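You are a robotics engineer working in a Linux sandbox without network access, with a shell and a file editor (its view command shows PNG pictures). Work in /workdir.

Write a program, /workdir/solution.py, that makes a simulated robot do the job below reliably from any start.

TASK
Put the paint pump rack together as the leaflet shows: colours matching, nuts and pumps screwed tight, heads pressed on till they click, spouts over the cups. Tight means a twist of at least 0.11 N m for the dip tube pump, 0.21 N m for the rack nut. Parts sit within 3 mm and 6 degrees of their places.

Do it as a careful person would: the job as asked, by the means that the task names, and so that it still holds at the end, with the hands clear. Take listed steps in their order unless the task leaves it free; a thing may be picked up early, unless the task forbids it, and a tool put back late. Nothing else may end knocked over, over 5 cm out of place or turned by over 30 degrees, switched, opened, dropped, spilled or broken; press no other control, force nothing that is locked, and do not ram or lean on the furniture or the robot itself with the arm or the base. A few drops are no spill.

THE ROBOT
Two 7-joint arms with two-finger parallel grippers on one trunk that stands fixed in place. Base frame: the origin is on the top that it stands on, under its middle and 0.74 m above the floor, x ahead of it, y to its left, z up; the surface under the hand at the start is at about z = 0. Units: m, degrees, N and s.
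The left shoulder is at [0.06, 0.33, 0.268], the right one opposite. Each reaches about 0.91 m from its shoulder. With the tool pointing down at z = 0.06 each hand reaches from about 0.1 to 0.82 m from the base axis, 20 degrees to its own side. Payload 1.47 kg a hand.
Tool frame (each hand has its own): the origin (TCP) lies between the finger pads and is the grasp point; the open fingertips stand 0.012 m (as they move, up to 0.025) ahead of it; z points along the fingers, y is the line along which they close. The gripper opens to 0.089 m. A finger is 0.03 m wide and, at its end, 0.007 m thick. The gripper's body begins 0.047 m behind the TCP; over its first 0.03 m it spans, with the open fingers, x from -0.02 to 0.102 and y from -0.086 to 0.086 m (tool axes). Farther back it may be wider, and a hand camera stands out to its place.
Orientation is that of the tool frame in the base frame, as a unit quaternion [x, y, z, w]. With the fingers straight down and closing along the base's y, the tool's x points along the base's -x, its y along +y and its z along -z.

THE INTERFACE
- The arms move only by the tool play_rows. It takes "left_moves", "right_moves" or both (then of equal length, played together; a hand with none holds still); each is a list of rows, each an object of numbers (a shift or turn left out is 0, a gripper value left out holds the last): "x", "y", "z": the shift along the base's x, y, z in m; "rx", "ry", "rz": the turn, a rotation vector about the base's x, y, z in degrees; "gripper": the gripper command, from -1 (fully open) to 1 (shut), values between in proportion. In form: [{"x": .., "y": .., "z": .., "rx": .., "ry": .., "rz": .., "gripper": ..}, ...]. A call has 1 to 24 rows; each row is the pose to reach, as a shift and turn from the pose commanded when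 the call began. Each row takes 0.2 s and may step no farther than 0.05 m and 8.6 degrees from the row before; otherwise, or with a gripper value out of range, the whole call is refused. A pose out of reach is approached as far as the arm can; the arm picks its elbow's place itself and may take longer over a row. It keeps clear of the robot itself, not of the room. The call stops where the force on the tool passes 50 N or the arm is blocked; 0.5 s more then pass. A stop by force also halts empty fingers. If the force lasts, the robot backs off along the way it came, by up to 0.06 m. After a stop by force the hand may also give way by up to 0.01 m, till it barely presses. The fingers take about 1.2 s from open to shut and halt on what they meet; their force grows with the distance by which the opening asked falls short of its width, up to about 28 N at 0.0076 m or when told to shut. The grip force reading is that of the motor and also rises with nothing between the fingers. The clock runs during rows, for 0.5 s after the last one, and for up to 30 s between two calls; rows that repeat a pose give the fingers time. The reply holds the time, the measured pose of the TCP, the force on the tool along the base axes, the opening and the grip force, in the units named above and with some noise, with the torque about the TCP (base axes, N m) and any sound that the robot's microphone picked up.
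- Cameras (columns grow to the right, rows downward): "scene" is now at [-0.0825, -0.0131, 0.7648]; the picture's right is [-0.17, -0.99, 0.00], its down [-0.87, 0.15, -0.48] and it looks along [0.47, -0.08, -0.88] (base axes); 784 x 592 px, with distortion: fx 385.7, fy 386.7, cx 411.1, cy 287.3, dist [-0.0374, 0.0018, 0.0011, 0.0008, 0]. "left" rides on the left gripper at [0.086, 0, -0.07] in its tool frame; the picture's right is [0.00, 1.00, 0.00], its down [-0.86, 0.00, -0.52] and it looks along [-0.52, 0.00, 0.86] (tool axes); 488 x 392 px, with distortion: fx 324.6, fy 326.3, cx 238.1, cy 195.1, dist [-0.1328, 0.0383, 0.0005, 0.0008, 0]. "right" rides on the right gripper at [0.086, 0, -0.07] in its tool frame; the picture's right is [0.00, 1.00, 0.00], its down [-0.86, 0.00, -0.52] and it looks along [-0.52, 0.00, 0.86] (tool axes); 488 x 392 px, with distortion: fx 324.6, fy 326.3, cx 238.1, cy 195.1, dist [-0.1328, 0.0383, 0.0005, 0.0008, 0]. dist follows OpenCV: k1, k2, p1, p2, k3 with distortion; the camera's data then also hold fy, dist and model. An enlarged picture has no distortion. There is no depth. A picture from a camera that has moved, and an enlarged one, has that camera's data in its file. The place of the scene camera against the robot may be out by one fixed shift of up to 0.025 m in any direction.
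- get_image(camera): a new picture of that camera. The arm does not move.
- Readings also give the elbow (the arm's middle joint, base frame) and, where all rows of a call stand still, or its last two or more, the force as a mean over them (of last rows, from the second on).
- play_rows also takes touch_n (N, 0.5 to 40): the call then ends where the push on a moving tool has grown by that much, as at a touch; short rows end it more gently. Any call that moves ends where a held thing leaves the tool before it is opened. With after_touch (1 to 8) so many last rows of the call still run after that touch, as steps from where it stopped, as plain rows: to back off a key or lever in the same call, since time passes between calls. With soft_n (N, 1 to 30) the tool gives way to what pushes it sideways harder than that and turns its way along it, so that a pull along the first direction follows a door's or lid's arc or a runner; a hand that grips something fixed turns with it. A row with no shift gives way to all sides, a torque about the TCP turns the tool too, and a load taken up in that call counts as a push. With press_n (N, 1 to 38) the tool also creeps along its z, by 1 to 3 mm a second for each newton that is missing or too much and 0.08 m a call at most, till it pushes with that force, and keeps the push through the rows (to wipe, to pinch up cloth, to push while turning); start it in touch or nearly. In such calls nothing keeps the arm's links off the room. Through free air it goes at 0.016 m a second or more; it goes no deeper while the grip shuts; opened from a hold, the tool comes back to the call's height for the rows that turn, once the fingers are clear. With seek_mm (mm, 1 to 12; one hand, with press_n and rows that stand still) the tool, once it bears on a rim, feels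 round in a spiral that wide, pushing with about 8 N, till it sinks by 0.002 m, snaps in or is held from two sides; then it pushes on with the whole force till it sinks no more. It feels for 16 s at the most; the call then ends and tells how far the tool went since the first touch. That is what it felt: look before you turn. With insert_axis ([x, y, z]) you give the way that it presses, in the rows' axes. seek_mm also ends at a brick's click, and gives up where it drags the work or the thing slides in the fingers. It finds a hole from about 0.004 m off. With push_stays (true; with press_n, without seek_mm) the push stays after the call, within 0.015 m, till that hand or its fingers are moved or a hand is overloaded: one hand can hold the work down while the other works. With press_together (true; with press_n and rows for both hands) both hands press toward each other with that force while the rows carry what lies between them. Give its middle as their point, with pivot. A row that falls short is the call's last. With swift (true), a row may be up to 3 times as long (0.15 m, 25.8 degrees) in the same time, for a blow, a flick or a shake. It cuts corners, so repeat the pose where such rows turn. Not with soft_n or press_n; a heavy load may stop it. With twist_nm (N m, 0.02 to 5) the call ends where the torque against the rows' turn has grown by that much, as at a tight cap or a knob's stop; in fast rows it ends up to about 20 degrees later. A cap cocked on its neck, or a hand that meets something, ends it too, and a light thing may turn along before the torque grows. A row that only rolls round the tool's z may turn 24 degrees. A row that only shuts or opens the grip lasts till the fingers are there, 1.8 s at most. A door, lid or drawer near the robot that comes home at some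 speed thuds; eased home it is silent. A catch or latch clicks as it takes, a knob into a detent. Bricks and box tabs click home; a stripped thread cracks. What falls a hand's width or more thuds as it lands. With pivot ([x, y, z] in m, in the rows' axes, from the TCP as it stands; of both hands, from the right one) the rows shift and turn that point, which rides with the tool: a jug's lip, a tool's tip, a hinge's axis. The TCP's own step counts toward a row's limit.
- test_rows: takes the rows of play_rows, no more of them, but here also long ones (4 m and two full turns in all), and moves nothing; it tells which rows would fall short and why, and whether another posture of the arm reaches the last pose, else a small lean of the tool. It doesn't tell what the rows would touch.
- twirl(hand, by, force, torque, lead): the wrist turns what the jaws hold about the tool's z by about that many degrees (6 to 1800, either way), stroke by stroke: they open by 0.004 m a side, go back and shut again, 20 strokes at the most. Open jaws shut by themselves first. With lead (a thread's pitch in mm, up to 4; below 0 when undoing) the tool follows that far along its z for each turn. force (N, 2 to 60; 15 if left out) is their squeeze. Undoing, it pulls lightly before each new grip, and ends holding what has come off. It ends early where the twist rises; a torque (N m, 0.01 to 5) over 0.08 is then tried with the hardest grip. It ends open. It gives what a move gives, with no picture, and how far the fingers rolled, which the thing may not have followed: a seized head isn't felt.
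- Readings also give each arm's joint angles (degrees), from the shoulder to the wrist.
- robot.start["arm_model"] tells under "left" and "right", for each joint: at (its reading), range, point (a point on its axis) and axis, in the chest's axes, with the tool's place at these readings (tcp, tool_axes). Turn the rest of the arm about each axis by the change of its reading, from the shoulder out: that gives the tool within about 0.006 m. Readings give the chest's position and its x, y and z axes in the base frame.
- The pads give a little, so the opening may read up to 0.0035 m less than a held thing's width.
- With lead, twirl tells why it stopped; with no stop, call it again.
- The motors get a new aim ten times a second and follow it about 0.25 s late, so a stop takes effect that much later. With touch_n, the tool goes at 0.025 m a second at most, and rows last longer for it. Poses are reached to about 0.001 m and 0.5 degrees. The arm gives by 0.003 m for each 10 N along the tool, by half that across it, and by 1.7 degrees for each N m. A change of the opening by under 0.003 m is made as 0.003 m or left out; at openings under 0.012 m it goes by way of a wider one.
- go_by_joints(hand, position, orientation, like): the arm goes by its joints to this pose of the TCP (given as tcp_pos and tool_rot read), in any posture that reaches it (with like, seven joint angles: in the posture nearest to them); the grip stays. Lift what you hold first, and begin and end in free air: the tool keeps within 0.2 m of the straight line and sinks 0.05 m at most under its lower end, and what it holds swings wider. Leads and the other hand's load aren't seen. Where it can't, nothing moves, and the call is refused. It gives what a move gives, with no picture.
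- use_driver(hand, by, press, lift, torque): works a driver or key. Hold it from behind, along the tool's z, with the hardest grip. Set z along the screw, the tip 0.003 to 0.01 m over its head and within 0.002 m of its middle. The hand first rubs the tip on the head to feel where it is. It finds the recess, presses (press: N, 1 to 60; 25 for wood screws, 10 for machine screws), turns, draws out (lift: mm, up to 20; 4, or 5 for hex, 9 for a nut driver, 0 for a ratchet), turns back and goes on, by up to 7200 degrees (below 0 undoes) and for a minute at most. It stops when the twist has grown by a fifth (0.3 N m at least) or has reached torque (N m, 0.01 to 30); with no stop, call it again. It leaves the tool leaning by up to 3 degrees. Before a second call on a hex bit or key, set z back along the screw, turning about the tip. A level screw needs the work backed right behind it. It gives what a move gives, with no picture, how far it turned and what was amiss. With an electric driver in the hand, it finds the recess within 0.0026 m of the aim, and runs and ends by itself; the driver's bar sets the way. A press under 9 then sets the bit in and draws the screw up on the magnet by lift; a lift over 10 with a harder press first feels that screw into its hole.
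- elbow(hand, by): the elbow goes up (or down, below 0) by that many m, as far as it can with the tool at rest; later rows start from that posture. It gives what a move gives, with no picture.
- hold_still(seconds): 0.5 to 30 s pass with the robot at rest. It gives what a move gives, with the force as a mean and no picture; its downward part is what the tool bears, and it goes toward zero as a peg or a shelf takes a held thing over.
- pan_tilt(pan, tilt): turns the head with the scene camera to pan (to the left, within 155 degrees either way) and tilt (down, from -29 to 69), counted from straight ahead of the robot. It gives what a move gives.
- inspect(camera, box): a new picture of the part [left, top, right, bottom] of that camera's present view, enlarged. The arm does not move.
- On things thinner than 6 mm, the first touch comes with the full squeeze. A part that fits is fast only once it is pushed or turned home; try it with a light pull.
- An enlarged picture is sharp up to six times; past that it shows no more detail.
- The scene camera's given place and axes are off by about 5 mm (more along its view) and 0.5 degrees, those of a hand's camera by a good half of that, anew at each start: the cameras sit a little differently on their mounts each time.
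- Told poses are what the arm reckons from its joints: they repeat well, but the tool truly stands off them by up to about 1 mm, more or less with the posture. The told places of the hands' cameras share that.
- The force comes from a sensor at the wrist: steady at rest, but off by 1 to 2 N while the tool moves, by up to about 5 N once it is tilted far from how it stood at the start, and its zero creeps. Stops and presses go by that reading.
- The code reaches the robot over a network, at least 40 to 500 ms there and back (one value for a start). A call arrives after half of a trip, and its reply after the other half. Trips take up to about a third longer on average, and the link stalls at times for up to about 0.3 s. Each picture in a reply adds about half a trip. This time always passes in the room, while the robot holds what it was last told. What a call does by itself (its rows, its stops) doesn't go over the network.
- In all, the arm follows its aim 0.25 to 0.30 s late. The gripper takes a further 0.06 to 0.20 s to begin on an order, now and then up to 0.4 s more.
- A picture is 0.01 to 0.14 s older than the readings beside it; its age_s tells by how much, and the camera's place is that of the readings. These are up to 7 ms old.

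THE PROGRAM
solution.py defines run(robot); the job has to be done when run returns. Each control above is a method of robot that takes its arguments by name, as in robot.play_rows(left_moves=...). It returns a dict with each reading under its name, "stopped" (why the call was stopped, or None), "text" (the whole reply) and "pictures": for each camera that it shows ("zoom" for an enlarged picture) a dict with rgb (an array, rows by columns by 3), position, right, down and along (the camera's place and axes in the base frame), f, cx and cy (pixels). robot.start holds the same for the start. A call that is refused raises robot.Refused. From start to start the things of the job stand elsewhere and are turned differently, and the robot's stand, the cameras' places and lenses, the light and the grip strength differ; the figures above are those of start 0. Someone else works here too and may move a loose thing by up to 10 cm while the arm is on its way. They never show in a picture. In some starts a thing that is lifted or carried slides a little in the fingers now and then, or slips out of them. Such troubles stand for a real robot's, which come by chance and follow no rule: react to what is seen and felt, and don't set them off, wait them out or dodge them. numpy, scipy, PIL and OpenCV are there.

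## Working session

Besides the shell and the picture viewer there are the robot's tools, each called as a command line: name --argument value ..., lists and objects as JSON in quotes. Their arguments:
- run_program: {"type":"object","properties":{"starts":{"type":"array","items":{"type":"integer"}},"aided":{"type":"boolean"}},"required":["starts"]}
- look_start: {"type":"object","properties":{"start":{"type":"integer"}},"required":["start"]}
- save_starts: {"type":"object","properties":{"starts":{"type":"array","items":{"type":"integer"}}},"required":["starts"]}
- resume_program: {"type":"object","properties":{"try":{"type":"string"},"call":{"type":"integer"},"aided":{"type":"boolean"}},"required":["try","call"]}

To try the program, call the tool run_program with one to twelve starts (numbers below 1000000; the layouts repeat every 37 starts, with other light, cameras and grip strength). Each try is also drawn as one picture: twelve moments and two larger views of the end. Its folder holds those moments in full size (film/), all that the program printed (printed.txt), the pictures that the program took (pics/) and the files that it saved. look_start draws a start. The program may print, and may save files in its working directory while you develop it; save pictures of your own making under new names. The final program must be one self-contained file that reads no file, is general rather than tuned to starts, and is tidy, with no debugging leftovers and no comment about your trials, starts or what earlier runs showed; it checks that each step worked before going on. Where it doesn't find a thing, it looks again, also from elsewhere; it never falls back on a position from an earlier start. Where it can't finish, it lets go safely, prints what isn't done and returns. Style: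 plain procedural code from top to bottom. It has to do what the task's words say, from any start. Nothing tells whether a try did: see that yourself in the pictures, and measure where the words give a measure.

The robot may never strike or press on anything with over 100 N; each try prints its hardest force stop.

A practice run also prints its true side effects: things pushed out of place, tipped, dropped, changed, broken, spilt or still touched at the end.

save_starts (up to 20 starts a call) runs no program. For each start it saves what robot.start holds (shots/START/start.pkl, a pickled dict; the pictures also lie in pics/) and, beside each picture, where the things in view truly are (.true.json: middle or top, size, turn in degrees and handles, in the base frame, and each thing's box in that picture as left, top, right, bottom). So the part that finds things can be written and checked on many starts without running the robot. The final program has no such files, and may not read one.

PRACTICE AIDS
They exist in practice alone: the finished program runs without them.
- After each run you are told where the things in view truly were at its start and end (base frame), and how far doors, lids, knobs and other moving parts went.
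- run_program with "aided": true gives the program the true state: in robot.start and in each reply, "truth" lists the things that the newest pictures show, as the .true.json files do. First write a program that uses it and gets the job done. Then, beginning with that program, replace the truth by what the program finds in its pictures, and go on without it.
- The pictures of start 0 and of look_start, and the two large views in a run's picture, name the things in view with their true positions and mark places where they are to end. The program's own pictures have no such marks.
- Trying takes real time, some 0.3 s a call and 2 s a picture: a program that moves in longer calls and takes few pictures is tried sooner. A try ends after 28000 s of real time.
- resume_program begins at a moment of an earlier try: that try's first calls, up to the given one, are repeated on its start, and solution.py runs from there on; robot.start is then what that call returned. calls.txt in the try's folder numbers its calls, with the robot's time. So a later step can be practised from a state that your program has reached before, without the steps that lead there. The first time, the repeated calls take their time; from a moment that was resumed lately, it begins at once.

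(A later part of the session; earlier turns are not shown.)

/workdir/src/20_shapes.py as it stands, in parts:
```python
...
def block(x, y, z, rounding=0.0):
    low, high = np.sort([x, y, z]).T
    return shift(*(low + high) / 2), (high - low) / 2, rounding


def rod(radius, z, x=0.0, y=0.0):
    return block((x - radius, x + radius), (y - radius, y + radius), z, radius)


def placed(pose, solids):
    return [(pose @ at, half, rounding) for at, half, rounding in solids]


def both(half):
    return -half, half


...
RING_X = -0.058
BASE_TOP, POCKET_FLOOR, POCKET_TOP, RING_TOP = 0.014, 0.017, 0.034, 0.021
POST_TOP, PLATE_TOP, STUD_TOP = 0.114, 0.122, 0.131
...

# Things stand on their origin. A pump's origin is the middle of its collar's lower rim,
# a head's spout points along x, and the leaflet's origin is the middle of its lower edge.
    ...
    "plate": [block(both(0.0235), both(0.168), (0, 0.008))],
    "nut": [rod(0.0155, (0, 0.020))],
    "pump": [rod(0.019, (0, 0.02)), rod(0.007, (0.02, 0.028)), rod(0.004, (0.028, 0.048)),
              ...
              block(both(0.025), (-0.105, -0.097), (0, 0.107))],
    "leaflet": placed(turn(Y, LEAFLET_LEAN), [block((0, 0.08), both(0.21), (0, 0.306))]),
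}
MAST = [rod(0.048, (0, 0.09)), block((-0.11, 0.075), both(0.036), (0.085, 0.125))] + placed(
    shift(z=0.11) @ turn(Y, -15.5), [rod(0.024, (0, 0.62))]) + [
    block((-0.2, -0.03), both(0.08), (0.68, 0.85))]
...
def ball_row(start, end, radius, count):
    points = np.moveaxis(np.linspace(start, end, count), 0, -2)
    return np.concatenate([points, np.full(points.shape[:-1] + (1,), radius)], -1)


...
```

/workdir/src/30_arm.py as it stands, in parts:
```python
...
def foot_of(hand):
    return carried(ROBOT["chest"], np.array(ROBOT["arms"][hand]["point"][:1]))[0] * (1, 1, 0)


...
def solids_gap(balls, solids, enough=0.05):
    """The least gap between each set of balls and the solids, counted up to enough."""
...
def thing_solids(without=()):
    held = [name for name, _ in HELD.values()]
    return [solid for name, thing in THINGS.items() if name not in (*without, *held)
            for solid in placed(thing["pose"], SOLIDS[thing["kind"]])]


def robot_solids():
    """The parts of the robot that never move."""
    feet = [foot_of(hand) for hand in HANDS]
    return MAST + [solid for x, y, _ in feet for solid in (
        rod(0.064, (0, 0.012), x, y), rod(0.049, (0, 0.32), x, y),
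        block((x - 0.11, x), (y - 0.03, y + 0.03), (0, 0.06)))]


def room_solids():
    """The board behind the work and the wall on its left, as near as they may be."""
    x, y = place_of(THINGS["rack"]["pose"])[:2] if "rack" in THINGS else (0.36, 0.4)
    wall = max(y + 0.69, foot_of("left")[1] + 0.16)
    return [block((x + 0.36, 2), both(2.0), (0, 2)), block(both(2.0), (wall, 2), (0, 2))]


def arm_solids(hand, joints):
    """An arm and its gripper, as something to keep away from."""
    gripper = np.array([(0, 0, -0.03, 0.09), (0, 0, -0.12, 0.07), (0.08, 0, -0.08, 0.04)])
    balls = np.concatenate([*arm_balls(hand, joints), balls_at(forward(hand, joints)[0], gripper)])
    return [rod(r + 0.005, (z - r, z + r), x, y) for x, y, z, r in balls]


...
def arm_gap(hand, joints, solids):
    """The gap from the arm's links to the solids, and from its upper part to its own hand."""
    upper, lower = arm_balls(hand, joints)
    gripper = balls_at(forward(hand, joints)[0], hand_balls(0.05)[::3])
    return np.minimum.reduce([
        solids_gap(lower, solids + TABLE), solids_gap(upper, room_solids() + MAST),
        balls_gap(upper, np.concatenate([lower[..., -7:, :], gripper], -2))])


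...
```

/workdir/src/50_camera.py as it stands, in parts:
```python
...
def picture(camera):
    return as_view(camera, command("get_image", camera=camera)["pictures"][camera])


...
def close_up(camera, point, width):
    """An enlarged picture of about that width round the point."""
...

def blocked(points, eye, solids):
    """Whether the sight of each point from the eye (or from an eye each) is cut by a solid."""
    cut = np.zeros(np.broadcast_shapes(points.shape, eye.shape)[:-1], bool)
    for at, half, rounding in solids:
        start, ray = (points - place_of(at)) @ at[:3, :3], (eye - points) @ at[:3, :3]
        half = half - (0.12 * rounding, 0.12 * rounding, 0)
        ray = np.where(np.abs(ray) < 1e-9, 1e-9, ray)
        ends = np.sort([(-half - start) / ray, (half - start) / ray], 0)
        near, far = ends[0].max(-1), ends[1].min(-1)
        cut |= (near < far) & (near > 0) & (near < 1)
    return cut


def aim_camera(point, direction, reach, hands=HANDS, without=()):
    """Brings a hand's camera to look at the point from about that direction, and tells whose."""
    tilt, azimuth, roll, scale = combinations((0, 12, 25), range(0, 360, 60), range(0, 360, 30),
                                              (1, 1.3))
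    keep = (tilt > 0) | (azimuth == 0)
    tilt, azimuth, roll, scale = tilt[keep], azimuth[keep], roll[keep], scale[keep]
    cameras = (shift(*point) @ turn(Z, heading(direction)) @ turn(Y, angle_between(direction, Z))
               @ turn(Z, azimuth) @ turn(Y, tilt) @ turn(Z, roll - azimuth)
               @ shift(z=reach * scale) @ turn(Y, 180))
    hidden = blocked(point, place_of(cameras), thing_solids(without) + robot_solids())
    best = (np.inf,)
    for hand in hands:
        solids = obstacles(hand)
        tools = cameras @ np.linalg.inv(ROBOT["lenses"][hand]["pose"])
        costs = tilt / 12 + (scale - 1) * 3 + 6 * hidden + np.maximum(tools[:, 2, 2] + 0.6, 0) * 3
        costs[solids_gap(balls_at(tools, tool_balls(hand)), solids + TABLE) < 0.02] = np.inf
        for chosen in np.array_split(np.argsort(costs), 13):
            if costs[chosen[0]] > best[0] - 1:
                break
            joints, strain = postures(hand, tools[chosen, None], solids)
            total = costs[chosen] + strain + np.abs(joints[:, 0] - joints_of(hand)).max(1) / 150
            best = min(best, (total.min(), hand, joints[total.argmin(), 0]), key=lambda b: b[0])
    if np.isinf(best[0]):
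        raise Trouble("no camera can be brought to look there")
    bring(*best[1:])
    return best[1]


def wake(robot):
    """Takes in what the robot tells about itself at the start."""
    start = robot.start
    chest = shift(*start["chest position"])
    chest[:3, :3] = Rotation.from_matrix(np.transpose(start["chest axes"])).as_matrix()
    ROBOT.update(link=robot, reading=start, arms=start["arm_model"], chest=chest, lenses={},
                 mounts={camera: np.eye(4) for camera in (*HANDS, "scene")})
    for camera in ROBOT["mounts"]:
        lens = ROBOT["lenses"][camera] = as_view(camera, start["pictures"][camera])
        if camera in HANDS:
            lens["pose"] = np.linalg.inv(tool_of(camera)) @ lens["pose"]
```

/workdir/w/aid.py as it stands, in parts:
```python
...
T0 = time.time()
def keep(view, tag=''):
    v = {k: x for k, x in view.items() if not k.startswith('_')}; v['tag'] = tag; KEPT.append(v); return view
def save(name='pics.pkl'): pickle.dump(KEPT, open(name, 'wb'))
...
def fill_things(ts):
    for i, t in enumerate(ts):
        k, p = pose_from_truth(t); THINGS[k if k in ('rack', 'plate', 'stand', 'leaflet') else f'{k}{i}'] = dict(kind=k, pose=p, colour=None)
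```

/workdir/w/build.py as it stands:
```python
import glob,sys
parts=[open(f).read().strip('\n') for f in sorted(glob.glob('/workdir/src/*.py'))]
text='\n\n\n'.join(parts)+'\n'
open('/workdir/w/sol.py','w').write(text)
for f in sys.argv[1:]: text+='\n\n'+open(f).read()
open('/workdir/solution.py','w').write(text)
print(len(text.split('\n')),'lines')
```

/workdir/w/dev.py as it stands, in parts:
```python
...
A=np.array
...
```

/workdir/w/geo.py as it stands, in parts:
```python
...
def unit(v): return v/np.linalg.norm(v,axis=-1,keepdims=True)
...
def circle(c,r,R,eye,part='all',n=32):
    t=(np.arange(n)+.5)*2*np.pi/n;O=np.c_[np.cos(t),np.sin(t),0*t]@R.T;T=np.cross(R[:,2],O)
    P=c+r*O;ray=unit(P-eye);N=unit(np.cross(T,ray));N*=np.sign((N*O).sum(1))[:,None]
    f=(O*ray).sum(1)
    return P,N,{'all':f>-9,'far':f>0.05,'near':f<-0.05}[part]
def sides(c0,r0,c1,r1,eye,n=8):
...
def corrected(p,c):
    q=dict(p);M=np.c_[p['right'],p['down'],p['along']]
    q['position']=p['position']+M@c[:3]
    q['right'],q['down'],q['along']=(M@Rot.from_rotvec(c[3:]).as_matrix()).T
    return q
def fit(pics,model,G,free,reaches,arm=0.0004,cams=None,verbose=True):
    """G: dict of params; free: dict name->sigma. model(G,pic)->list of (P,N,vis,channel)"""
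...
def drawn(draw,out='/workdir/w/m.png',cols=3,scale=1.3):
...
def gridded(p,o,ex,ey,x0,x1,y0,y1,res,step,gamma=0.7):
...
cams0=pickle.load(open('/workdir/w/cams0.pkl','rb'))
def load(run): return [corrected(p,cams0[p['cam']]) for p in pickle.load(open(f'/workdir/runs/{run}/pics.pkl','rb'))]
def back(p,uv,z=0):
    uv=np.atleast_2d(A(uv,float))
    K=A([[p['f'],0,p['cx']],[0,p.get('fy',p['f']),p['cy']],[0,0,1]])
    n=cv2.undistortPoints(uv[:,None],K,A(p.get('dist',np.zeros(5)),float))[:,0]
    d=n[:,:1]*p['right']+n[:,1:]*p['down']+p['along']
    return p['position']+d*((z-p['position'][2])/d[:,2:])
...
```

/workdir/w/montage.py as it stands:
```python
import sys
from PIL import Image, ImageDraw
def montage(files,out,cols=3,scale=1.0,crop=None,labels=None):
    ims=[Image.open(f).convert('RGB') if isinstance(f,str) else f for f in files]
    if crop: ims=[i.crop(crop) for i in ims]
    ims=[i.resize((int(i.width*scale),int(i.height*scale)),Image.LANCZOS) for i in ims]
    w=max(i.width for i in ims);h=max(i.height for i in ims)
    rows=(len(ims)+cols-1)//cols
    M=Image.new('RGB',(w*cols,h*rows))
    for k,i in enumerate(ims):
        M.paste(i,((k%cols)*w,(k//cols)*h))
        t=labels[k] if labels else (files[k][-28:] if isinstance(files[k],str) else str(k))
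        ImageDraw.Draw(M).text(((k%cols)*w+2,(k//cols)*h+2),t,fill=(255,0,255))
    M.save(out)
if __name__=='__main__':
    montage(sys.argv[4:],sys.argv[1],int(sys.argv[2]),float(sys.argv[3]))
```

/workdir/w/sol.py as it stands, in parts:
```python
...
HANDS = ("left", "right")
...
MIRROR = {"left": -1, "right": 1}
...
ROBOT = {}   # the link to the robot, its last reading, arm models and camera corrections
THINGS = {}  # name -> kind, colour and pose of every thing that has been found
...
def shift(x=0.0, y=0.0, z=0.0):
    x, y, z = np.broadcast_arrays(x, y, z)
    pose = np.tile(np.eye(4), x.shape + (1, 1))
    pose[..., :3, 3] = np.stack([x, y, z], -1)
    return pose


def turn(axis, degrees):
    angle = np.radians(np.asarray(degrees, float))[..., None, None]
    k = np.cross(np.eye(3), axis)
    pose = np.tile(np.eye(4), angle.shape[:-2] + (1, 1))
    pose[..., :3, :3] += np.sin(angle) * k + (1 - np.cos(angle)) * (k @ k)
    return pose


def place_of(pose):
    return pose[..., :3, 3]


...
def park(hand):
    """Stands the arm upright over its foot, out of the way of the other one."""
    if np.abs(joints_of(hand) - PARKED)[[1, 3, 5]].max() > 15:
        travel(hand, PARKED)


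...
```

View /workdir/w/m.png

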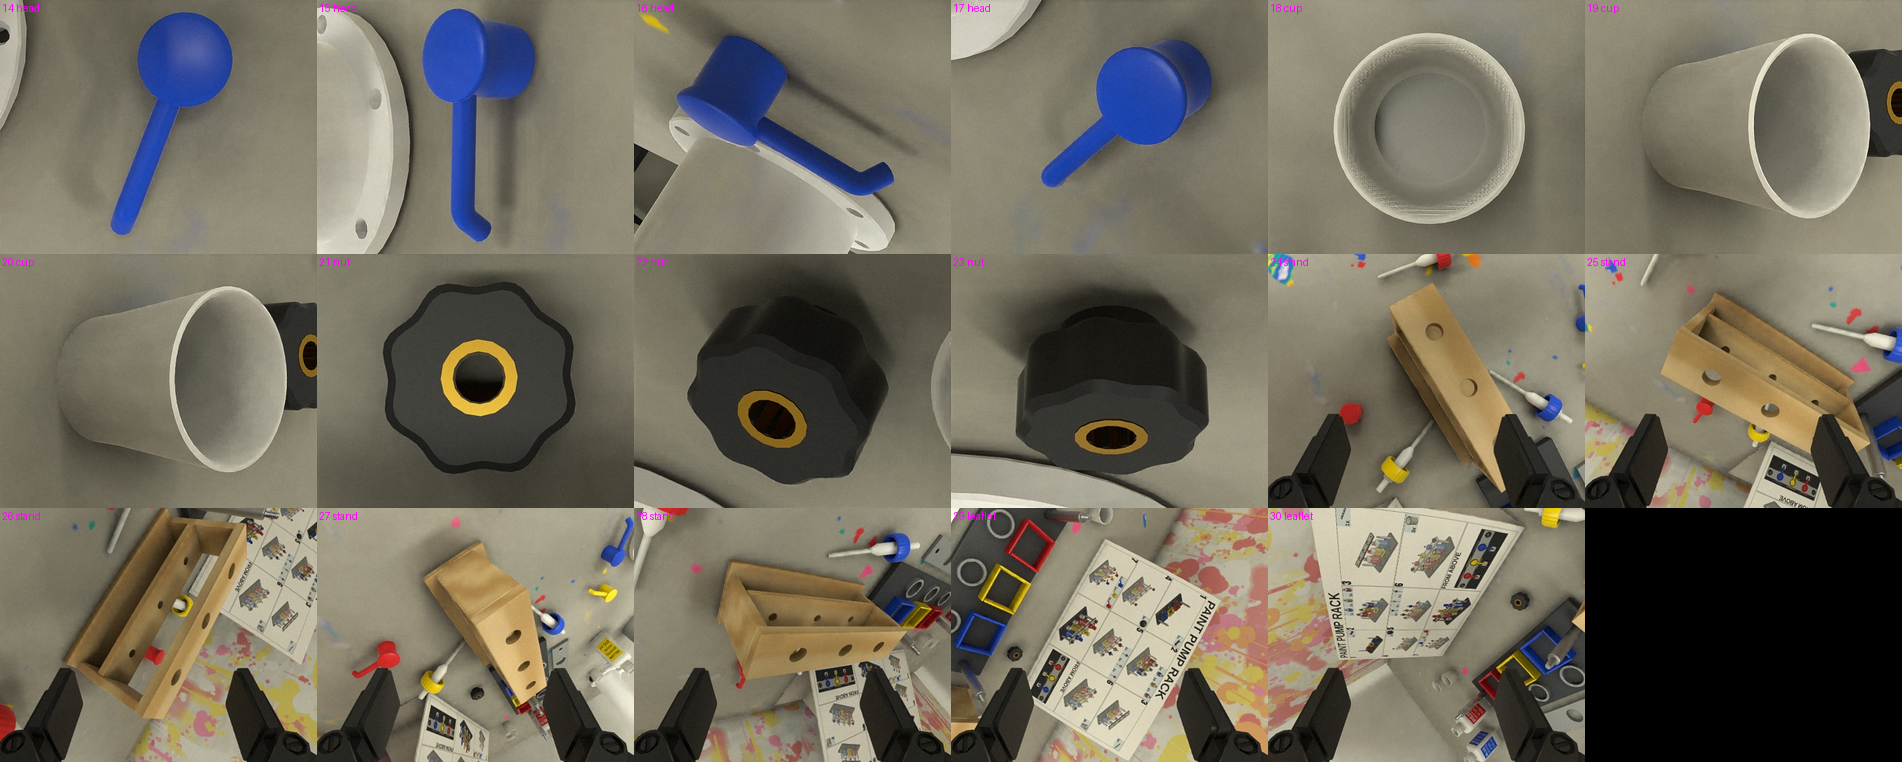

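```bash
cd /workdir; cat > w/t2.py <<'E'
from geo import *
V=pickle.load(open('/workdir/w/meas0.pkl','rb'))
def old(v):
    T=v['told'];return dict(rgb=v['rgb'],position=T[:3,3],right=T[:3,0],down=T[:3,1],along=T[:3,2],f=v['f'],fy=v['fy'],cx=v['cx'],cy=v['cy'],dist=v['dist'],cam=v['camera'])
P=[old(v) for v in V]
I3=np.eye(3);Zv=A([0,0,1.])
def cams(): return {k:v.copy() for k,v in cams0.items()}
PC=[corrected(p,cams0[p['cam']]) for p in P]
ims=[]
def prof(i,o,ax,x0,x1,y0,y1,res,step,up=None):
    p=PC[i];o=A(o);ax=A(ax,float)
    ey=unit(np.cross(ax,o-p['position'])) if up is None else A(up,float)
    ims.append(gridded(p,o,ax,ey,x0,x1,y0,y1,res,step))
if __name__=='__main__':
    # pump
    def pump(G,p):
        a=A([-np.cos(G['yaw']),-np.sin(G['yaw']),0]);c=A([G['x'],G['y'],0.019]);e=p['position'];R=np.c_[Zv,np.cross(a,Zv),a]
        return [(*sides(c+.003*a,G['R'],c+.016*a,G['R'],e),'red'),(*sides(c-.085*a,G['rt'],c-.04*a,G['rt'],e),'any'),(*sides(c-.018*a,G['rb'],c-.006*a,G['rb'],e),'light'),(*sides(c+.03*a,G['rs'],c+.042*a,G['rs'],e),'light')]
    G=dict(x=0.4035,y=-0.5125,yaw=np.radians(-20),R=.0185,rt=.0025,rb=.008,rs=.0045)
    G,c,d=fit([PC[7],PC[8]],pump,G,dict(x=.003,y=.003,yaw=.1,R=.002,rt=.002,rb=.002,rs=.002),[.003,.002,.001,.001])
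    a=A([-np.cos(G['yaw']),-np.sin(G['yaw']),0])
    prof(8,[G['x'],G['y'],.019],a,-.1,.055,-.022,.022,.0001,.005)
    prof(16,[.17+.023*np.cos(np.radians(69)),-.362+.023*np.sin(np.radians(69)),0],[np.cos(np.radians(-111)),np.sin(np.radians(-111)),0],-.02,.066,-.005,.032,.0001,.005,Zv)
    W=Image.new('RGB',(1560,830));W.paste(ims[0],(0,0));W.paste(ims[1],(0,450));
    prof(23,[.131,.244,0],unit(np.cross(Zv,A([.131,.244,0])-PC[23]['position'])),-.02,.02,-.01,.027,.0001,.005,Zv);W.paste(ims[2],(880,450))
    W.save('/workdir/w/m.png')
E
python3 w/t2.py
```

```text
median res mm 0.11160205460609438
{'x': '403.04±2.82', 'y': '-513.68±1.43', 'yaw': '-377.53±3.25', 'R': '18.92±0.28', 'rt': '2.21±0.05', 'rb': '7.94±0.12', 'rs': '4.48±0.07'}
{'left': array([0., 0., 0., 0., 0., 0.]), 'right': array([ 1.1 , -1.08,  0.09, -1.88,  1.24, 29.46]), 'scene': array([0., 0., 0., 0., 0., 0.])}
shift max [0.03046507 0.07775702 0.08279208] rms [0.02634881 0.06725096 0.06151558]
```

View /workdir/w/m.png

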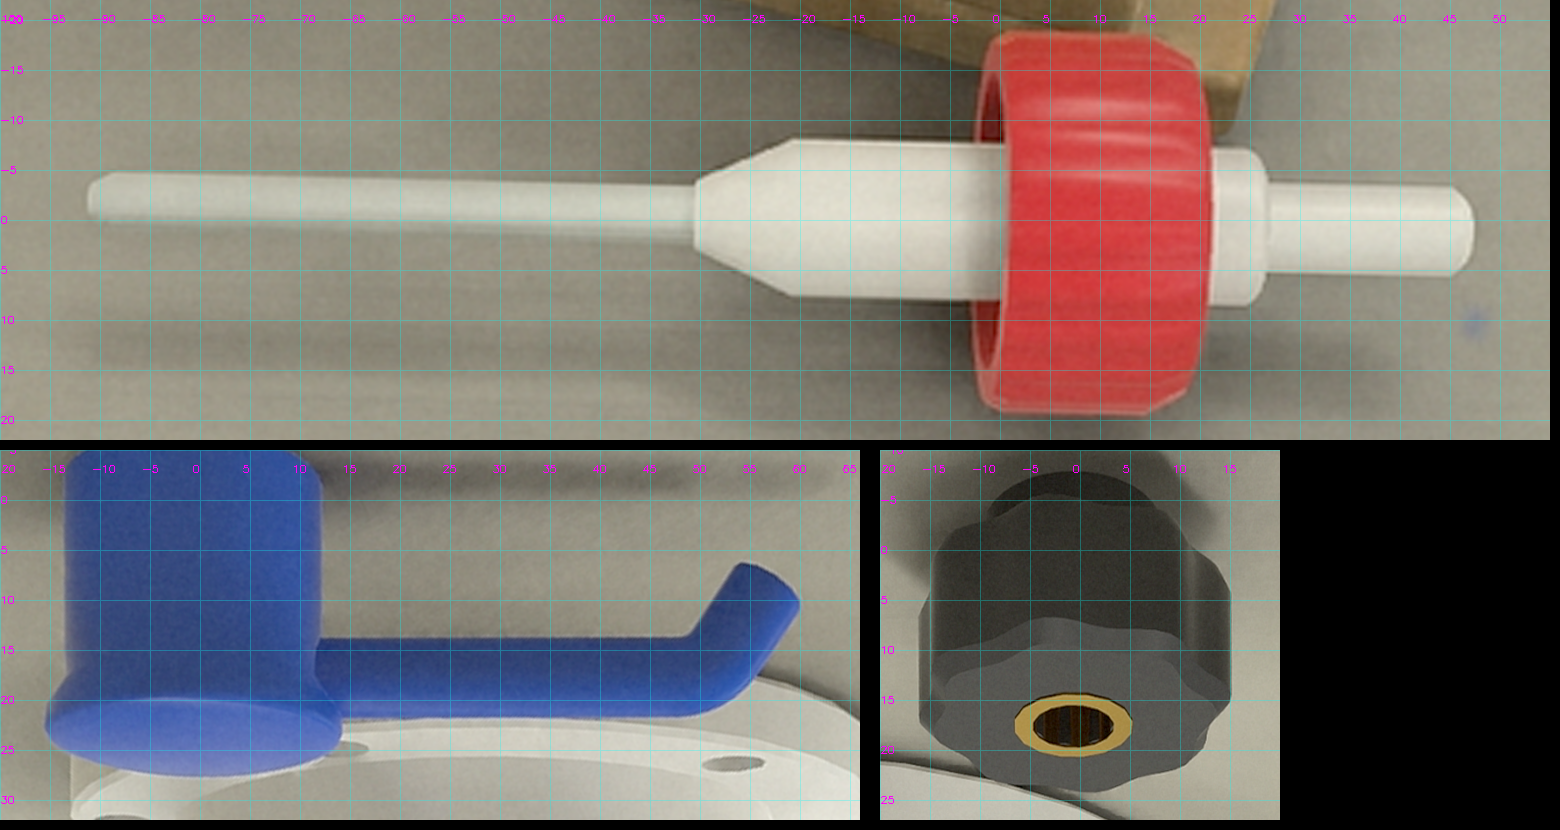

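```bash
cd /workdir; cat > w/t3.py <<'E'
from t2 import *
def seg(a,b,out,eye,n=8):
    Pp=a+np.linspace(.08,.92,n)[:,None]*(b-a);N=unit(np.cross(b-a,Pp-eye));N*=np.sign(N@out)[:,None];return Pp,N,np.ones(n,bool)
def model(G,p):
    e=p['position'];i=p['i'];out=[]
    if i<7:
        R=rz(np.degrees(G['ryaw']));o=A([G['rx'],G['ry'],0])
        for col,y in(('red',.085),('yellow',0),('blue',-.085)):
            Pp,N,v=box(o+R@A([0,y,G['pz']/2+.007]),A([G['ph'],G['ph'],G['pz']/2-.007]),R,e);out.append((Pp,N,v&(Pp[:,2]>.025),col))
            out.append((*circle(o+R@A([G['ringx'],y,G['ringz']]),G['ringr'],R,e,'far'),'light'))
        Pp,N,v=box(o+R@A([-.024,0,G['bz']/2]),A([G['bx'],G['by'],G['bz']/2]),R,e);out.append((Pp,N,v&(Pp[:,0]<o[0]-.03),'dark'))
    elif i<9:
        a=A([-np.cos(G['yaw']),-np.sin(G['yaw']),0]);c=A([G['x'],G['y'],0.019]);R=np.c_[Zv,np.cross(a,Zv),a]
        out=[(*sides(c+.003*a,G['R'],c+.014*a,G['R'],e),'red'),(*sides(c-.085*a,G['rt'],c-.04*a,G['rt'],e),'any'),(*sides(c-.018*a,G['rb'],c-.006*a,G['rb'],e),'light'),(*sides(c+.03*a,G['rs'],c+.042*a,G['rs'],e),'light')]
    elif i<18:
        c=A([G['hx'],G['hy'],0]);d=A([np.cos(G['hyaw']),np.sin(G['hyaw']),0])
        Pp,N,v=circle(c+G['capz']*Zv,G['capr'],I3,e,'far' if i>14 else 'all');out.append((Pp,N,v&((Pp-c)@d<.012),'blue'))
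        if i>14:
            out.append((*sides(c+.002*Zv,G['hr'],c+.011*Zv,G['hr'],e),'blue'));out.append((*circle(c+G['hz0']*Zv,G['hr'],I3,e,'near'),'blue'))
        out.append((*sides(c+G['sz']*Zv+.02*d,G['sr'],c+G['sz']*Zv+.047*d,G['sr'],e),'blue'))
    elif i<21:
        c=A([G['cx'],G['cy'],0])
        out.append((*circle(c+G['cz']*Zv,G['cr'],I3,e,'far' if i>18 else 'all'),'light'))
        out.append((*circle(c+G['cz']*Zv,G['cri'],I3,e,'all'),'dark'))
        if i>18: out.append((*sides(c+.002*Zv,G['cr0'],c+.036*Zv,G['cr1'],e),'any'))
    elif i<24:
        c=A([G['nx'],G['ny'],0])
        out.append((*circle(c+G['nz']*Zv,G['br'],I3,e),'yellow'))
        if i==21: out.append((*circle(c+.019*Zv,G['nr'],I3,e),'dark'))
    else:
        R=rz(np.degrees(G['syaw']));o=A([G['sx'],G['sy'],0])
        Pp,N,v=box(o+A([0,0,G['sh']/2+.01]),A([G['sw'],G['sl'],G['sh']/2-.01]),R,e);out.append((Pp,N,v&(Pp[:,2]>.03),'wood'))
        Pp,N,v=box(o+A([0,0,G['fh']/2]),A([G['fw'],G['fl'],G['fh']/2]),R,e);out.append((Pp,N,v,'wood'))
        for y in(-1,0,1): out.append((*circle(o+R@A([0,y*G['pitch'],G['sh']]),G['holer'],R,e),'any'))
    return out
for i,p in enumerate(P):p['i']=i
G=dict(rx=.414,ry=-.05,ryaw=0,pz=.0339,ph=.0311,ringx=-.058,ringz=.0212,ringr=.0208,bx=.065,by=.1692,bz=.0136,
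 x=0.403,y=-0.5125,yaw=np.radians(-20),R=.0185,rt=.0025,rb=.008,rs=.0045,
 hx=.178,hy=-.3405,hyaw=np.radians(-111),capz=.025,capr=.015,hr=.0127,hz0=0,sz=.02,sr=.0037,
 cx=.138,cy=.184,cz=.04,cr=.02,cri=.019,cr0=.0145,cr1=.0195,nx=.131,ny=.244,nz=.02,br=.006,nr=.0148)
free={k:(.05 if 'yaw' in k else .002) for k in G}
for k in('pz','ringz','bz','nz','cz','hz0'):free[k]=.0004
G,c,d=fit([P[i] for i in[2,3,4,5,6,7,8,14,15,16,17,18,19,20,21,22,23]],model,G,free,[.003,.002,.0015,.001,.0007,.0007],cams=cams())
pickle.dump(c,open('/workdir/w/cams1.pkl','wb'))
q=corrected(P[24],c['right'])
print(back(q,[(188,82),(256,47),(378,335)],.107))
drawn([d[i] for i in(1,7,8,9,12,13,14,16)],cols=4,scale=.8)
E
python3 w/t3.py
```

```text
median res mm 0.0734666821732414
{'rx': '415.39±0.20', 'ry': '-49.64±0.19', 'ryaw': '-0.17±0.85', 'pz': '34.59±0.19', 'ph': '31.18±0.03', 'ringx': '-57.98±0.05', 'ringz': '22.10±0.20', 'ringr': '20.75±0.04', 'bx': '65.13±0.07', 'by': '169.24±0.09', 'bz': '13.34±0.22', 'x': '403.06±1.88', 'y': '-512.33±0.76', 'yaw': '-350.65±1.03', 'R': '19.08±0.04', 'rt': '2.81±0.04', 'rb': '7.96±0.03', 'rs': '4.50±0.02', 'hx': '178.40±0.27', 'hy': '-340.27±0.25', 'hyaw': '-1939.85±1.06', 'capz': '25.18±0.26', 'capr': '14.69±0.04', 'hr': '12.87±0.03', 'hz0': '-0.17±0.27', 'sz': '19.28±0.26', 'sr': '3.86±0.02', 'cx': '137.78±0.28', 'cy': '184.79±0.35', 'cz': '39.99±0.31', 'cr': '19.62±0.05', 'cri': '18.84±0.05', 'cr0': '15.28±0.09', 'cr1': '19.48±0.09', 'nx': '131.73±0.30', 'ny': '244.78±0.30', 'nz': '19.37±0.31', 'br': '5.91±0.02', 'nr': '14.56±0.05'}
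{'left': array([0., 0., 0., 0., 0., 0.]), 'right': array([-0.02,  0.01, -5.51, -1.77,  0.04,  0.  ]), 'scene': array([0., 0., 0., 0., 0., 0.])}
shift max [0.56899765 0.75834778 1.10237389] rms [0.25125729 0.3744666  0.46570526]
[[ 0.44269627 -0.47095468  0.107     ]
 [ 0.39223526 -0.46923866  0.107     ]
 [ 0.41608382 -0.26297798  0.107     ]]
```

View /workdir/w/m.png

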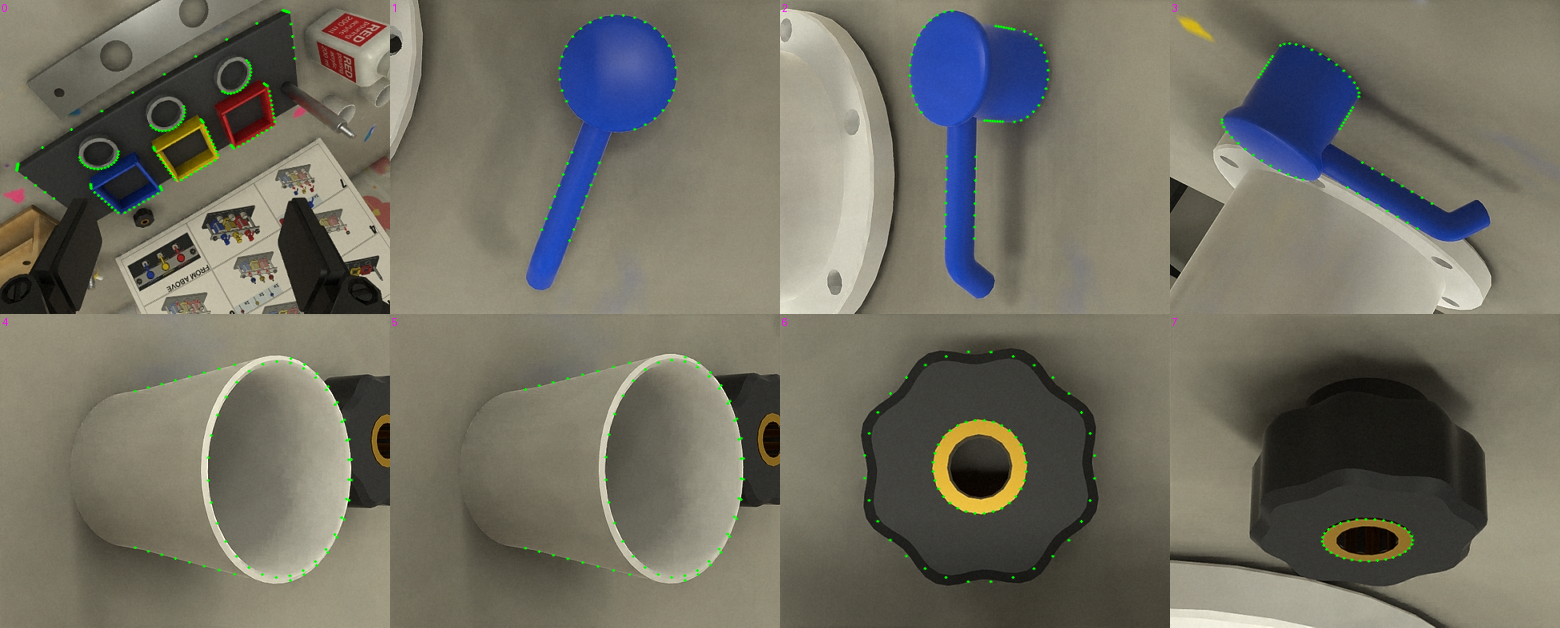

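```bash
cd /workdir; cat > w/t4.py <<'E'
from t2 import *
c1=pickle.load(open('/workdir/w/cams1.pkl','rb'))
PC=[corrected(p,c1[p['cam']]) for p in P]
a=gridded(PC[24],[0,0,.107],[0,1,0],[1,0,0],-.5,-.24,.37,.5,.0003,.01)
print(back(PC[29],[(252,50),(440,150),(290,380),(98,285)],0))
c=back(PC[24],[(188,82),(256,47)],.107);print(c)
a.save('/workdir/w/m.png')
E
python3 w/t4.py
```

```text
[[ 6.05129935e-01  1.85619517e-01 -5.55111512e-17]
 [ 2.69223576e+00  9.85967254e-01  0.00000000e+00]
 [ 2.12269458e+00 -7.78236638e-01  0.00000000e+00]
 [ 5.69650670e-01 -2.55635943e-01  0.00000000e+00]]
[[ 0.44269627 -0.47095468  0.107     ]
 [ 0.39223526 -0.46923866  0.107     ]]
```

View /workdir/w/m.png

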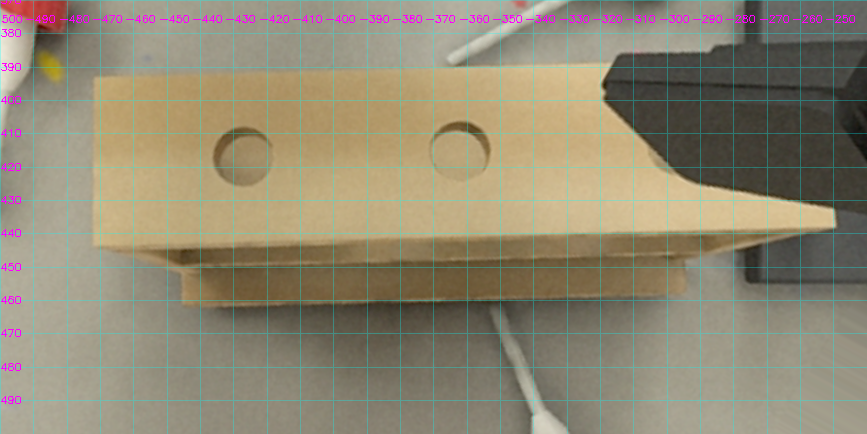

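```bash
cd /workdir; cat > w/t4.py <<'E'
from t3 import *
c1=pickle.load(open('/workdir/w/cams1.pkl','rb'))
G=dict(sx=.415,sy=-.361,syaw=np.radians(1.5),sh=.107,sw=.025,sl=.11,fh=.01,fw=.04,fl=.11,pitch=.065,holer=.009)
G,c,d=fit([P[i] for i in range(24,29)],model,G,{k:(.05 if 'yaw' in k else .003) for k in G},[.004,.003,.002,.0015,.001,.001],cams=c1)
PC=[corrected(p,c1[p['cam']]) for p in P]
R=rz(np.degrees(G['syaw']))
a=gridded(PC[26],A([G['sx'],G['sy'],0])-R[:,0]*.025,-R[:,1],-Zv,-.12,.12,-.115,.01,.0003,.01)
def leaf(G,p):
    R=rz(np.degrees(G['yaw']))@ry(np.degrees(G['lean']));o=A([G['x'],G['y'],G['z']]);e=p['position']
    C=[o+R@A([0,y,z]) for y,z in((-G['w'],0),(G['w'],0),(G['w'],G['h']),(-G['w'],G['h']))];m=np.mean(C,0)
    return [(*seg(C[i],C[(i+1)%4],(C[i]+C[(i+1)%4])/2-m,e,16),'any') for i in range(4)]
G=dict(x=.56,y=-.04,z=0.002,yaw=np.radians(3),lean=np.radians(30),w=.21,h=.297)
print(back(PC[0],[(294,215),(460,195)],0),back(PC[0],[(260,80),(457,58)],.26))
G,c,d=fit([P[29],P[30],P[0]],leaf,G,dict(x=.02,y=.02,z=.002,yaw=.1,lean=.05,w=.003,h=.005),[.015,.01,.006,.004,.002,.002],cams=c1)
drawn(d[:2],cols=2,scale=.85);b=Image.open('/workdir/w/m.png')
W=Image.new('RGB',(a.width+b.width,a.height));W.paste(a,(0,0));W.paste(b,(a.width,0));W.save('/workdir/w/m.png')
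E
python3 w/t4.py | tail -n +6
```

```text
 [ 0.39223526 -0.46923866  0.107     ]
 [ 0.41608382 -0.26297798  0.107     ]]
median res mm 0.29126648943944256
{'sx': '415.15±0.52', 'sy': '-361.47±0.36', 'syaw': '22.45±1.80', 'sh': '108.79±0.68', 'sw': '24.83±0.20', 'sl': '108.32±0.83', 'fh': '11.60±0.71', 'fw': '41.86±0.37', 'fl': '107.16±0.90', 'pitch': '64.29±0.49', 'holer': '8.96±0.07'}
{'left': array([0., 0., 0., 0., 0., 0.]), 'right': array([ 1.09,  1.06, -4.57,  2.19, -2.21,  5.73]), 'scene': array([0., 0., 0., 0., 0., 0.])}
shift max [0.14577356 0.42663376 0.48998783] rms [0.10108032 0.26226401 0.35941951]
[[ 0.58221948  0.17446709  0.        ]
 [ 0.5755352  -0.25399746  0.        ]] [[ 0.74499618  0.17783213  0.26      ]
 [ 0.7490272  -0.25888266  0.26      ]]
median res mm 0.980175552147213
{'x': '570.95±1.29', 'y': '-42.80±1.11', 'z': '1.24±1.73', 'yaw': '60.53±3.17', 'lean': '509.40±3.70', 'w': '212.19±0.73', 'h': '297.25±1.07'}
{'left': array([0., 0., 0., 0., 0., 0.]), 'right': array([ 6.13, -3.65, -9.22,  6.93, -9.16, -3.28]), 'scene': array([ -1.38,  -2.62,   4.43,   8.56,   3.82, -19.07])}
shift max [0.26038833 0.08461949 0.31860354] rms [0.18695261 0.06531887 0.23216027]
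```

View /workdir/w/m.png

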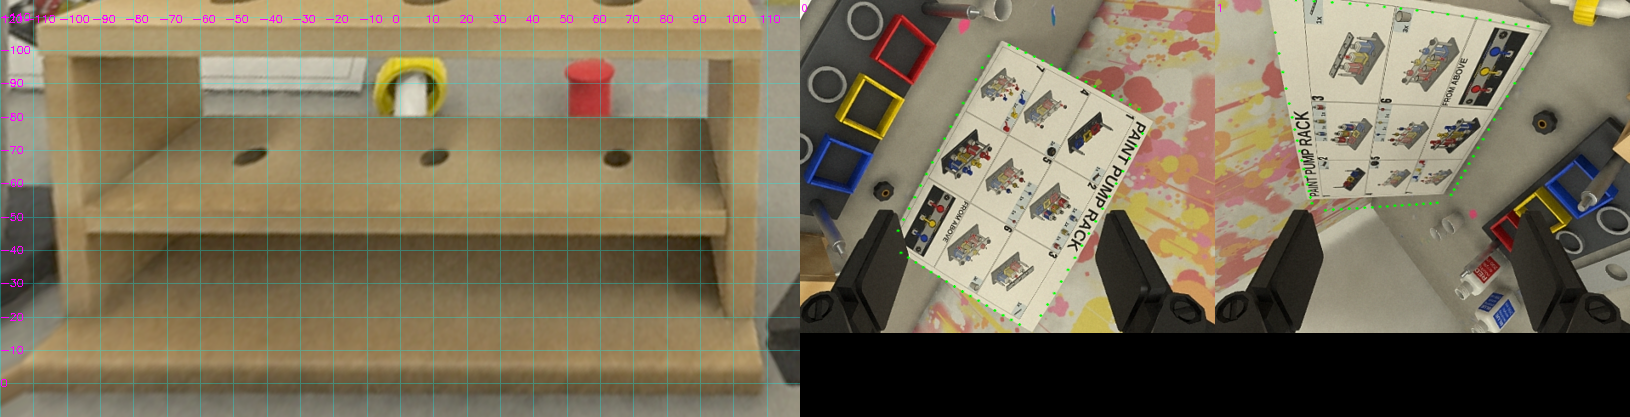

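```bash
cd /workdir; python3 - <<'E'
s=open('src/20_shapes.py').read()
a=s.index('BASE_TOP, POCKET_FLOOR'); b=s.index('# Things stand on')
s=s[:a]+'''BASE_TOP, POCKET_FLOOR, POCKET_TOP, RING_TOP = 0.0138, 0.017, 0.0346, 0.022
POST_TOP, PLATE_TOP, STUD_TOP = 0.114, 0.122, 0.131
BOTTLE_HEIGHT = 0.122
NECK_TOP = POCKET_FLOOR + BOTTLE_HEIGHT
TUBE_LENGTH, COLLAR_TOP, STEM_TOP = 0.091, 0.0215, 0.0485
STAND_TOP, STAND_HOLES = 0.107, (-0.065, 0, 0.065)
LEAFLET_LEAN = 30.0

'''+s[b:]
a=s.index('    "nut": ['); b=s.index('    "leaflet": placed')
s=s[:a]+'''    "nut": [rod(0.011, (0, 0.006)), rod(0.0155, (0.006, 0.020))],
    "pump": [rod(0.019, (0, COLLAR_TOP)), rod(0.008, (-0.028, 0.028)),
             rod(0.0045, (0.028, STEM_TOP)), rod(0.003, (-TUBE_LENGTH, -0.028))],
    "cup": [rod(0.0175, (0, 0.02)), rod(0.020, (0.02, 0.04))],
    "head": [rod(0.013, (0, 0.02)), rod(0.015, (0.02, 0.027)),
             block((0.012, 0.057), both(0.004), (0.015, 0.023)), rod(0.005, (0.008, 0.02), 0.056)],
    "stand": [block(both(0.041), both(0.11), (0, 0.012)),
              block(both(0.025), both(0.11), (0.098, STAND_TOP)),
              block(both(0.025), both(0.11), (0.045, 0.052)),
              block(both(0.025), (0.1, 0.11), (0, STAND_TOP)),
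              block(both(0.025), (-0.11, -0.1), (0, STAND_TOP))],
'''+s[b:]
s=s.replace('block((0, 0.08), both(0.21), (0, 0.306))','block((-0.004, 0.06), both(0.212), (0, 0.303))')
open('src/20_shapes.py','w').write(s)

s=open('src/30_arm.py').read()
a=s.index('def room_solids'); b=s.index('def arm_solids')
s=s[:a]+'''def room_solids():
    """The board behind the work and the wall on its left, as near as they may be.
    Till the table has been looked over, all room in which things may stand counts as filled."""
    x, y = place_of(THINGS["rack"]["pose"])[:2] if "rack" in THINGS else (0.36, -0.3)
    wall = max(y + 0.69, foot_of("left")[1] + 0.16, ROBOT["leftmost"])
    solids = [block((x + 0.36, 2), both(2.0), (0, 2)), block(both(2.0), (wall, 2), (0, 2))]
    if not ROBOT["surveyed"]:
        solids += [block(both(2.0), both(2.0), (-1, 0.16))] + placed(
            shift(x + 0.07) @ turn(Y, LEAFLET_LEAN), [block((0, 0.2), both(2.0), (0, 0.31))])
    return solids


'''+s[b:]
open('src/30_arm.py','w').write(s)

s=open('src/50_camera.py').read()
a=s.index('def blocked'); b=s.index('def aim_camera')
s=s[:a]+s[b:]
s=s.replace('''    hidden = blocked(point, place_of(cameras), thing_solids(without) + robot_solids())
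''','''    sight = ball_row(point + 0.02 * unit(place_of(cameras) - point), place_of(cameras), 0.006, 24)
    hidden = solids_gap(sight, thing_solids(without) + robot_solids()) < 0
''')
s=s.replace('''chest=chest, lenses={},
                 mounts={camera: np.eye(4) for camera in (*HANDS, "scene")})''','''chest=chest, lenses={},
                 mounts={camera: np.eye(4) for camera in (*HANDS, "scene")}, surveyed=False,
                 leftmost=start["left_tcp_pos"][1] + 0.15)''')
open('src/50_camera.py','w').write(s)
s=open('src/30_arm.py').read()
s=s.replace("solids_gap(upper, room_solids() + MAST),","solids_gap(upper, room_solids()[:2] + MAST),")
open('src/30_arm.py','w').write(s)
E
cat > w/p1.py <<'E'
def run(robot):
    wake(robot)
    TR={}
    def note(r):
        for t in r['truth']: TR[(t['name'],tuple(t['centre']))]=t
    global command
    _c=command
    def command(name,**kw):
        r=_c(name,**kw)
        if 'truth' in r: note(r)
        return r
    for h in HANDS: park(h)
    v=keep(picture('scene'),'scene')
    t=[t for t in TR.values() if t['name']=='pump rack base'][0]; fill_things([t])
    rack=THINGS['rack']['pose']; c=place_of(rack)
    keep(close_up('scene',c+0.04*Z,0.45),'tile')
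    for dy in(-0.38,0.38): keep(close_up('scene',np.array([0.33,c[1]+dy,0.03]),0.65),'tile')
    for h in HANDS:
        m=-MIRROR[h]
        try:
            for az,tilt in((180,40),(m*90,35),(m*30,10)):
                aim_camera(c+0.03*Z,(turn(Z,az)@turn(Y,tilt))[:3,2],0.33,[h]); keep(picture(h),'rack')
            for x,dy in((0.15,0.15),(0.47,0.15),(0.47,0.45),(0.15,0.45)):
                aim_camera(np.array([x,c[1]+m*dy,0]),Z,0.43,[h]); keep(picture(h),'spot')
        except Trouble as e: print(h,e)
    save(); pickle.dump((list(TR.values()),robot.start),open('truth.pkl','wb')); print(len(TR),round(time.time()-T0))
E
python3 w/build.py w/aid.py w/p1.py
```

```text
711 lines
```

run_program --starts '[3,33,21]' --aided true

```text
start 3: the program ran to its end; ended at 67 s after 43 calls; force stops 0; side effects: none; picture: runs/014_start3/film.png
truly, at the start (base frame, m): pump rack base middle [0.376, 0.071, 0.066], turned -89.0 degrees; square bottle middle [0.129, 0.17, 0.061], turned 138.0 degrees; drip cup middle [0.373, 0.326, 0.02], turned 108.0 degrees; square bottle middle [0.323, 0.55, 0.061], turned -19.0 degrees; square bottle middle [0.464, 0.454, 0.061], turned -68.0 degrees; drip cup middle [0.251, 0.378, 0.02], turned 169.0 degrees; neck plate middle [0.228, 0.041, 0.004], turned -88.0 degrees; dip tube pump middle [0.503, -0.484, 0.019], turned 132.0 degrees; pump head middle [0.161, -0.067, 0.014], turned 179.0 degrees; dip tube pump middle [0.412, -0.306, 0.082], turned 96.0 degrees; pump head middle [0.087, 0.032, 0.014], turned -13.0 degrees; dip tube pump middle [0.357, -0.352, 0.019], turned -16.0 degrees; pump head middle [0.272, -0.293, 0.014], turned 174.0 degrees; rack nut middle [0.291, 0.313, 0.01], turned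 24.0 degrees; rack nut middle [0.103, -0.121, 0.01], turned 102.0 degrees; leaflet middle [0.582, 0.073, 0.133], turned -97.0 degrees
truly, at the end (base frame, m): pump rack base middle [0.376, 0.071, 0.066], turned -89.0 degrees; square bottle middle [0.129, 0.17, 0.061], turned 138.0 degrees; drip cup middle [0.373, 0.326, 0.02], turned 108.0 degrees; square bottle middle [0.323, 0.55, 0.061], turned -19.0 degrees; drip cup middle [0.12, 0.436, 0.02], turned 146.0 degrees; square bottle middle [0.464, 0.454, 0.061], turned -68.0 degrees; drip cup middle [0.251, 0.378, 0.02], turned 169.0 degrees; neck plate middle [0.228, 0.041, 0.004], turned -88.0 degrees; dip tube pump middle [0.503, -0.484, 0.019], turned 132.0 degrees; pump head middle [0.161, -0.067, 0.014], turned 179.0 degrees; dip tube pump middle [0.412, -0.306, 0.082], turned 96.0 degrees; pump head middle [0.087, 0.032, 0.014], turned -13.0 degrees; dip tube pump middle [0.357, -0.352, 0.019], turned -16.0 degrees; pump head middle [0.272, -0.293, 0.014], turned 174.0 degrees; rack nut middle [0.291, 0.313, 0.01], turned 24.0 degrees; rack nut middle [0.103, -0.121, 0.01], turned 102.0 degrees
17 52

start 33: the program ran to its end; ended at 61 s after 44 calls; force stops 0; side effects: none; picture: runs/014_start33/film.png
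truly, at the start (base frame, m): pump rack base middle [0.397, 0.053, 0.066], turned -90.0 degrees; square bottle middle [0.382, 0.455, 0.061], turned 179.0 degrees; drip cup middle [0.274, 0.476, 0.02], turned 70.0 degrees; square bottle middle [0.318, 0.331, 0.061], turned 122.0 degrees; drip cup middle [0.57, 0.406, 0.02], turned 165.0 degrees; square bottle middle [0.195, 0.134, 0.061], turned -103.0 degrees; drip cup middle [0.39, 0.323, 0.02], turned -89.0 degrees; neck plate middle [0.272, -0.008, 0.004], turned -90.0 degrees; dip tube pump middle [0.499, -0.35, 0.019], turned 62.0 degrees; pump head middle [0.176, -0.259, 0.014], turned 95.0 degrees; dip tube pump middle [0.449, -0.221, 0.085], turned 163.0 degrees; pump head middle [0.309, -0.313, 0.014], turned -123.0 degrees; dip tube pump middle [0.282, 0.07, 0.016], turned 82.0 degrees; pump head middle [0.087, -0.134, 0.014], turned 160.0 degrees; rack nut middle [0.181, 0.363, 0.01], turned -107.0 degrees; rack nut middle [0.106, 0.076, 0.01], turned 10.0 degrees
truly, at the end (base frame, m): pump rack base middle [0.397, 0.053, 0.066], turned -90.0 degrees; square bottle middle [0.382, 0.455, 0.061], turned 179.0 degrees; drip cup middle [0.274, 0.476, 0.02], turned 70.0 degrees; square bottle middle [0.318, 0.331, 0.061], turned 122.0 degrees; drip cup middle [0.57, 0.406, 0.02], turned 165.0 degrees; square bottle middle [0.195, 0.134, 0.061], turned -103.0 degrees; drip cup middle [0.39, 0.323, 0.02], turned -89.0 degrees; neck plate middle [0.272, -0.008, 0.004], turned -90.0 degrees; dip tube pump middle [0.499, -0.35, 0.019], turned 62.0 degrees; pump head middle [0.176, -0.259, 0.014], turned 95.0 degrees; dip tube pump middle [0.449, -0.221, 0.085], turned 163.0 degrees; pump head middle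 [0.309, -0.313, 0.014], turned -123.0 degrees; dip tube pump middle [0.282, 0.07, 0.016], turned 82.0 degrees; pump head middle [0.087, -0.134, 0.014], turned 160.0 degrees; rack nut middle [0.181, 0.363, 0.01], turned -107.0 degrees; rack nut middle [0.106, 0.076, 0.01], turned 10.0 degrees
17 51

start 21: the program ran to its end; ended at 81 s after 44 calls; force stops 0; side effects: none; picture: runs/014_start21/film.png
truly, at the start (base frame, m): pump rack base middle [0.396, 0.256, 0.066], turned 90.0 degrees; square bottle middle [0.176, 0.622, 0.061], turned 17.0 degrees; drip cup middle [0.406, 0.507, 0.02], turned 6.0 degrees; square bottle middle [0.168, 0.429, 0.061], turned 43.0 degrees; drip cup middle [0.339, 0.713, 0.02], turned 64.0 degrees; square bottle middle [0.523, 0.571, 0.061], turned -110.0 degrees; drip cup middle [0.294, 0.512, 0.02], turned 6.0 degrees; neck plate middle [0.265, 0.264, 0.004], turned -88.0 degrees; dip tube pump middle [0.161, 0.032, 0.019], turned 12.0 degrees; pump head middle [0.218, -0.16, 0.014], turned -87.0 degrees; dip tube pump middle [0.216, -0.052, 0.015], turned -142.0 degrees; pump head middle [0.352, -0.111, 0.014], turned 152.0 degrees; dip tube pump middle [0.559, -0.015, 0.019], turned -169.0 degrees; pump head middle [0.434, -0.225, 0.014], turned -81.0 degrees; rack nut middle [0.061, 0.496, 0.01], turned -95.0 degrees; rack nut middle [0.18, 0.193, 0.01], turned 100.0 degrees
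truly, at the end (base frame, m): pump rack base middle [0.396, 0.256, 0.066], turned 90.0 degrees; square bottle middle [0.176, 0.622, 0.061], turned 17.0 degrees; drip cup middle [0.406, 0.507, 0.02], turned 6.0 degrees; square bottle middle [0.168, 0.429, 0.061], turned 43.0 degrees; drip cup middle [0.339, 0.713, 0.02], turned 64.0 degrees; square bottle middle [0.523, 0.571, 0.061], turned -110.0 degrees; drip cup middle [0.294, 0.512, 0.02], turned 6.0 degrees; neck plate middle [0.265, 0.264, 0.004], turned -88.0 degrees; dip tube pump middle [0.161, 0.032, 0.019], turned 12.0 degrees; pump head middle [0.218, -0.16, 0.014], turned -87.0 degrees; dip tube pump middle [0.216, -0.052, 0.015], turned -142.0 degrees; pump head middle [0.352, -0.111, 0.014], turned 152.0 degrees; dip tube pump middle [0.559, -0.015, 0.019], turned -169.0 degrees; pump head middle [0.434, -0.225, 0.014], turned -81.0 degrees; rack nut middle [0.061, 0.496, 0.01], turned -95.0 degrees; rack nut middle [0.18, 0.193, 0.01], turned 100.0 degrees
18 60
```

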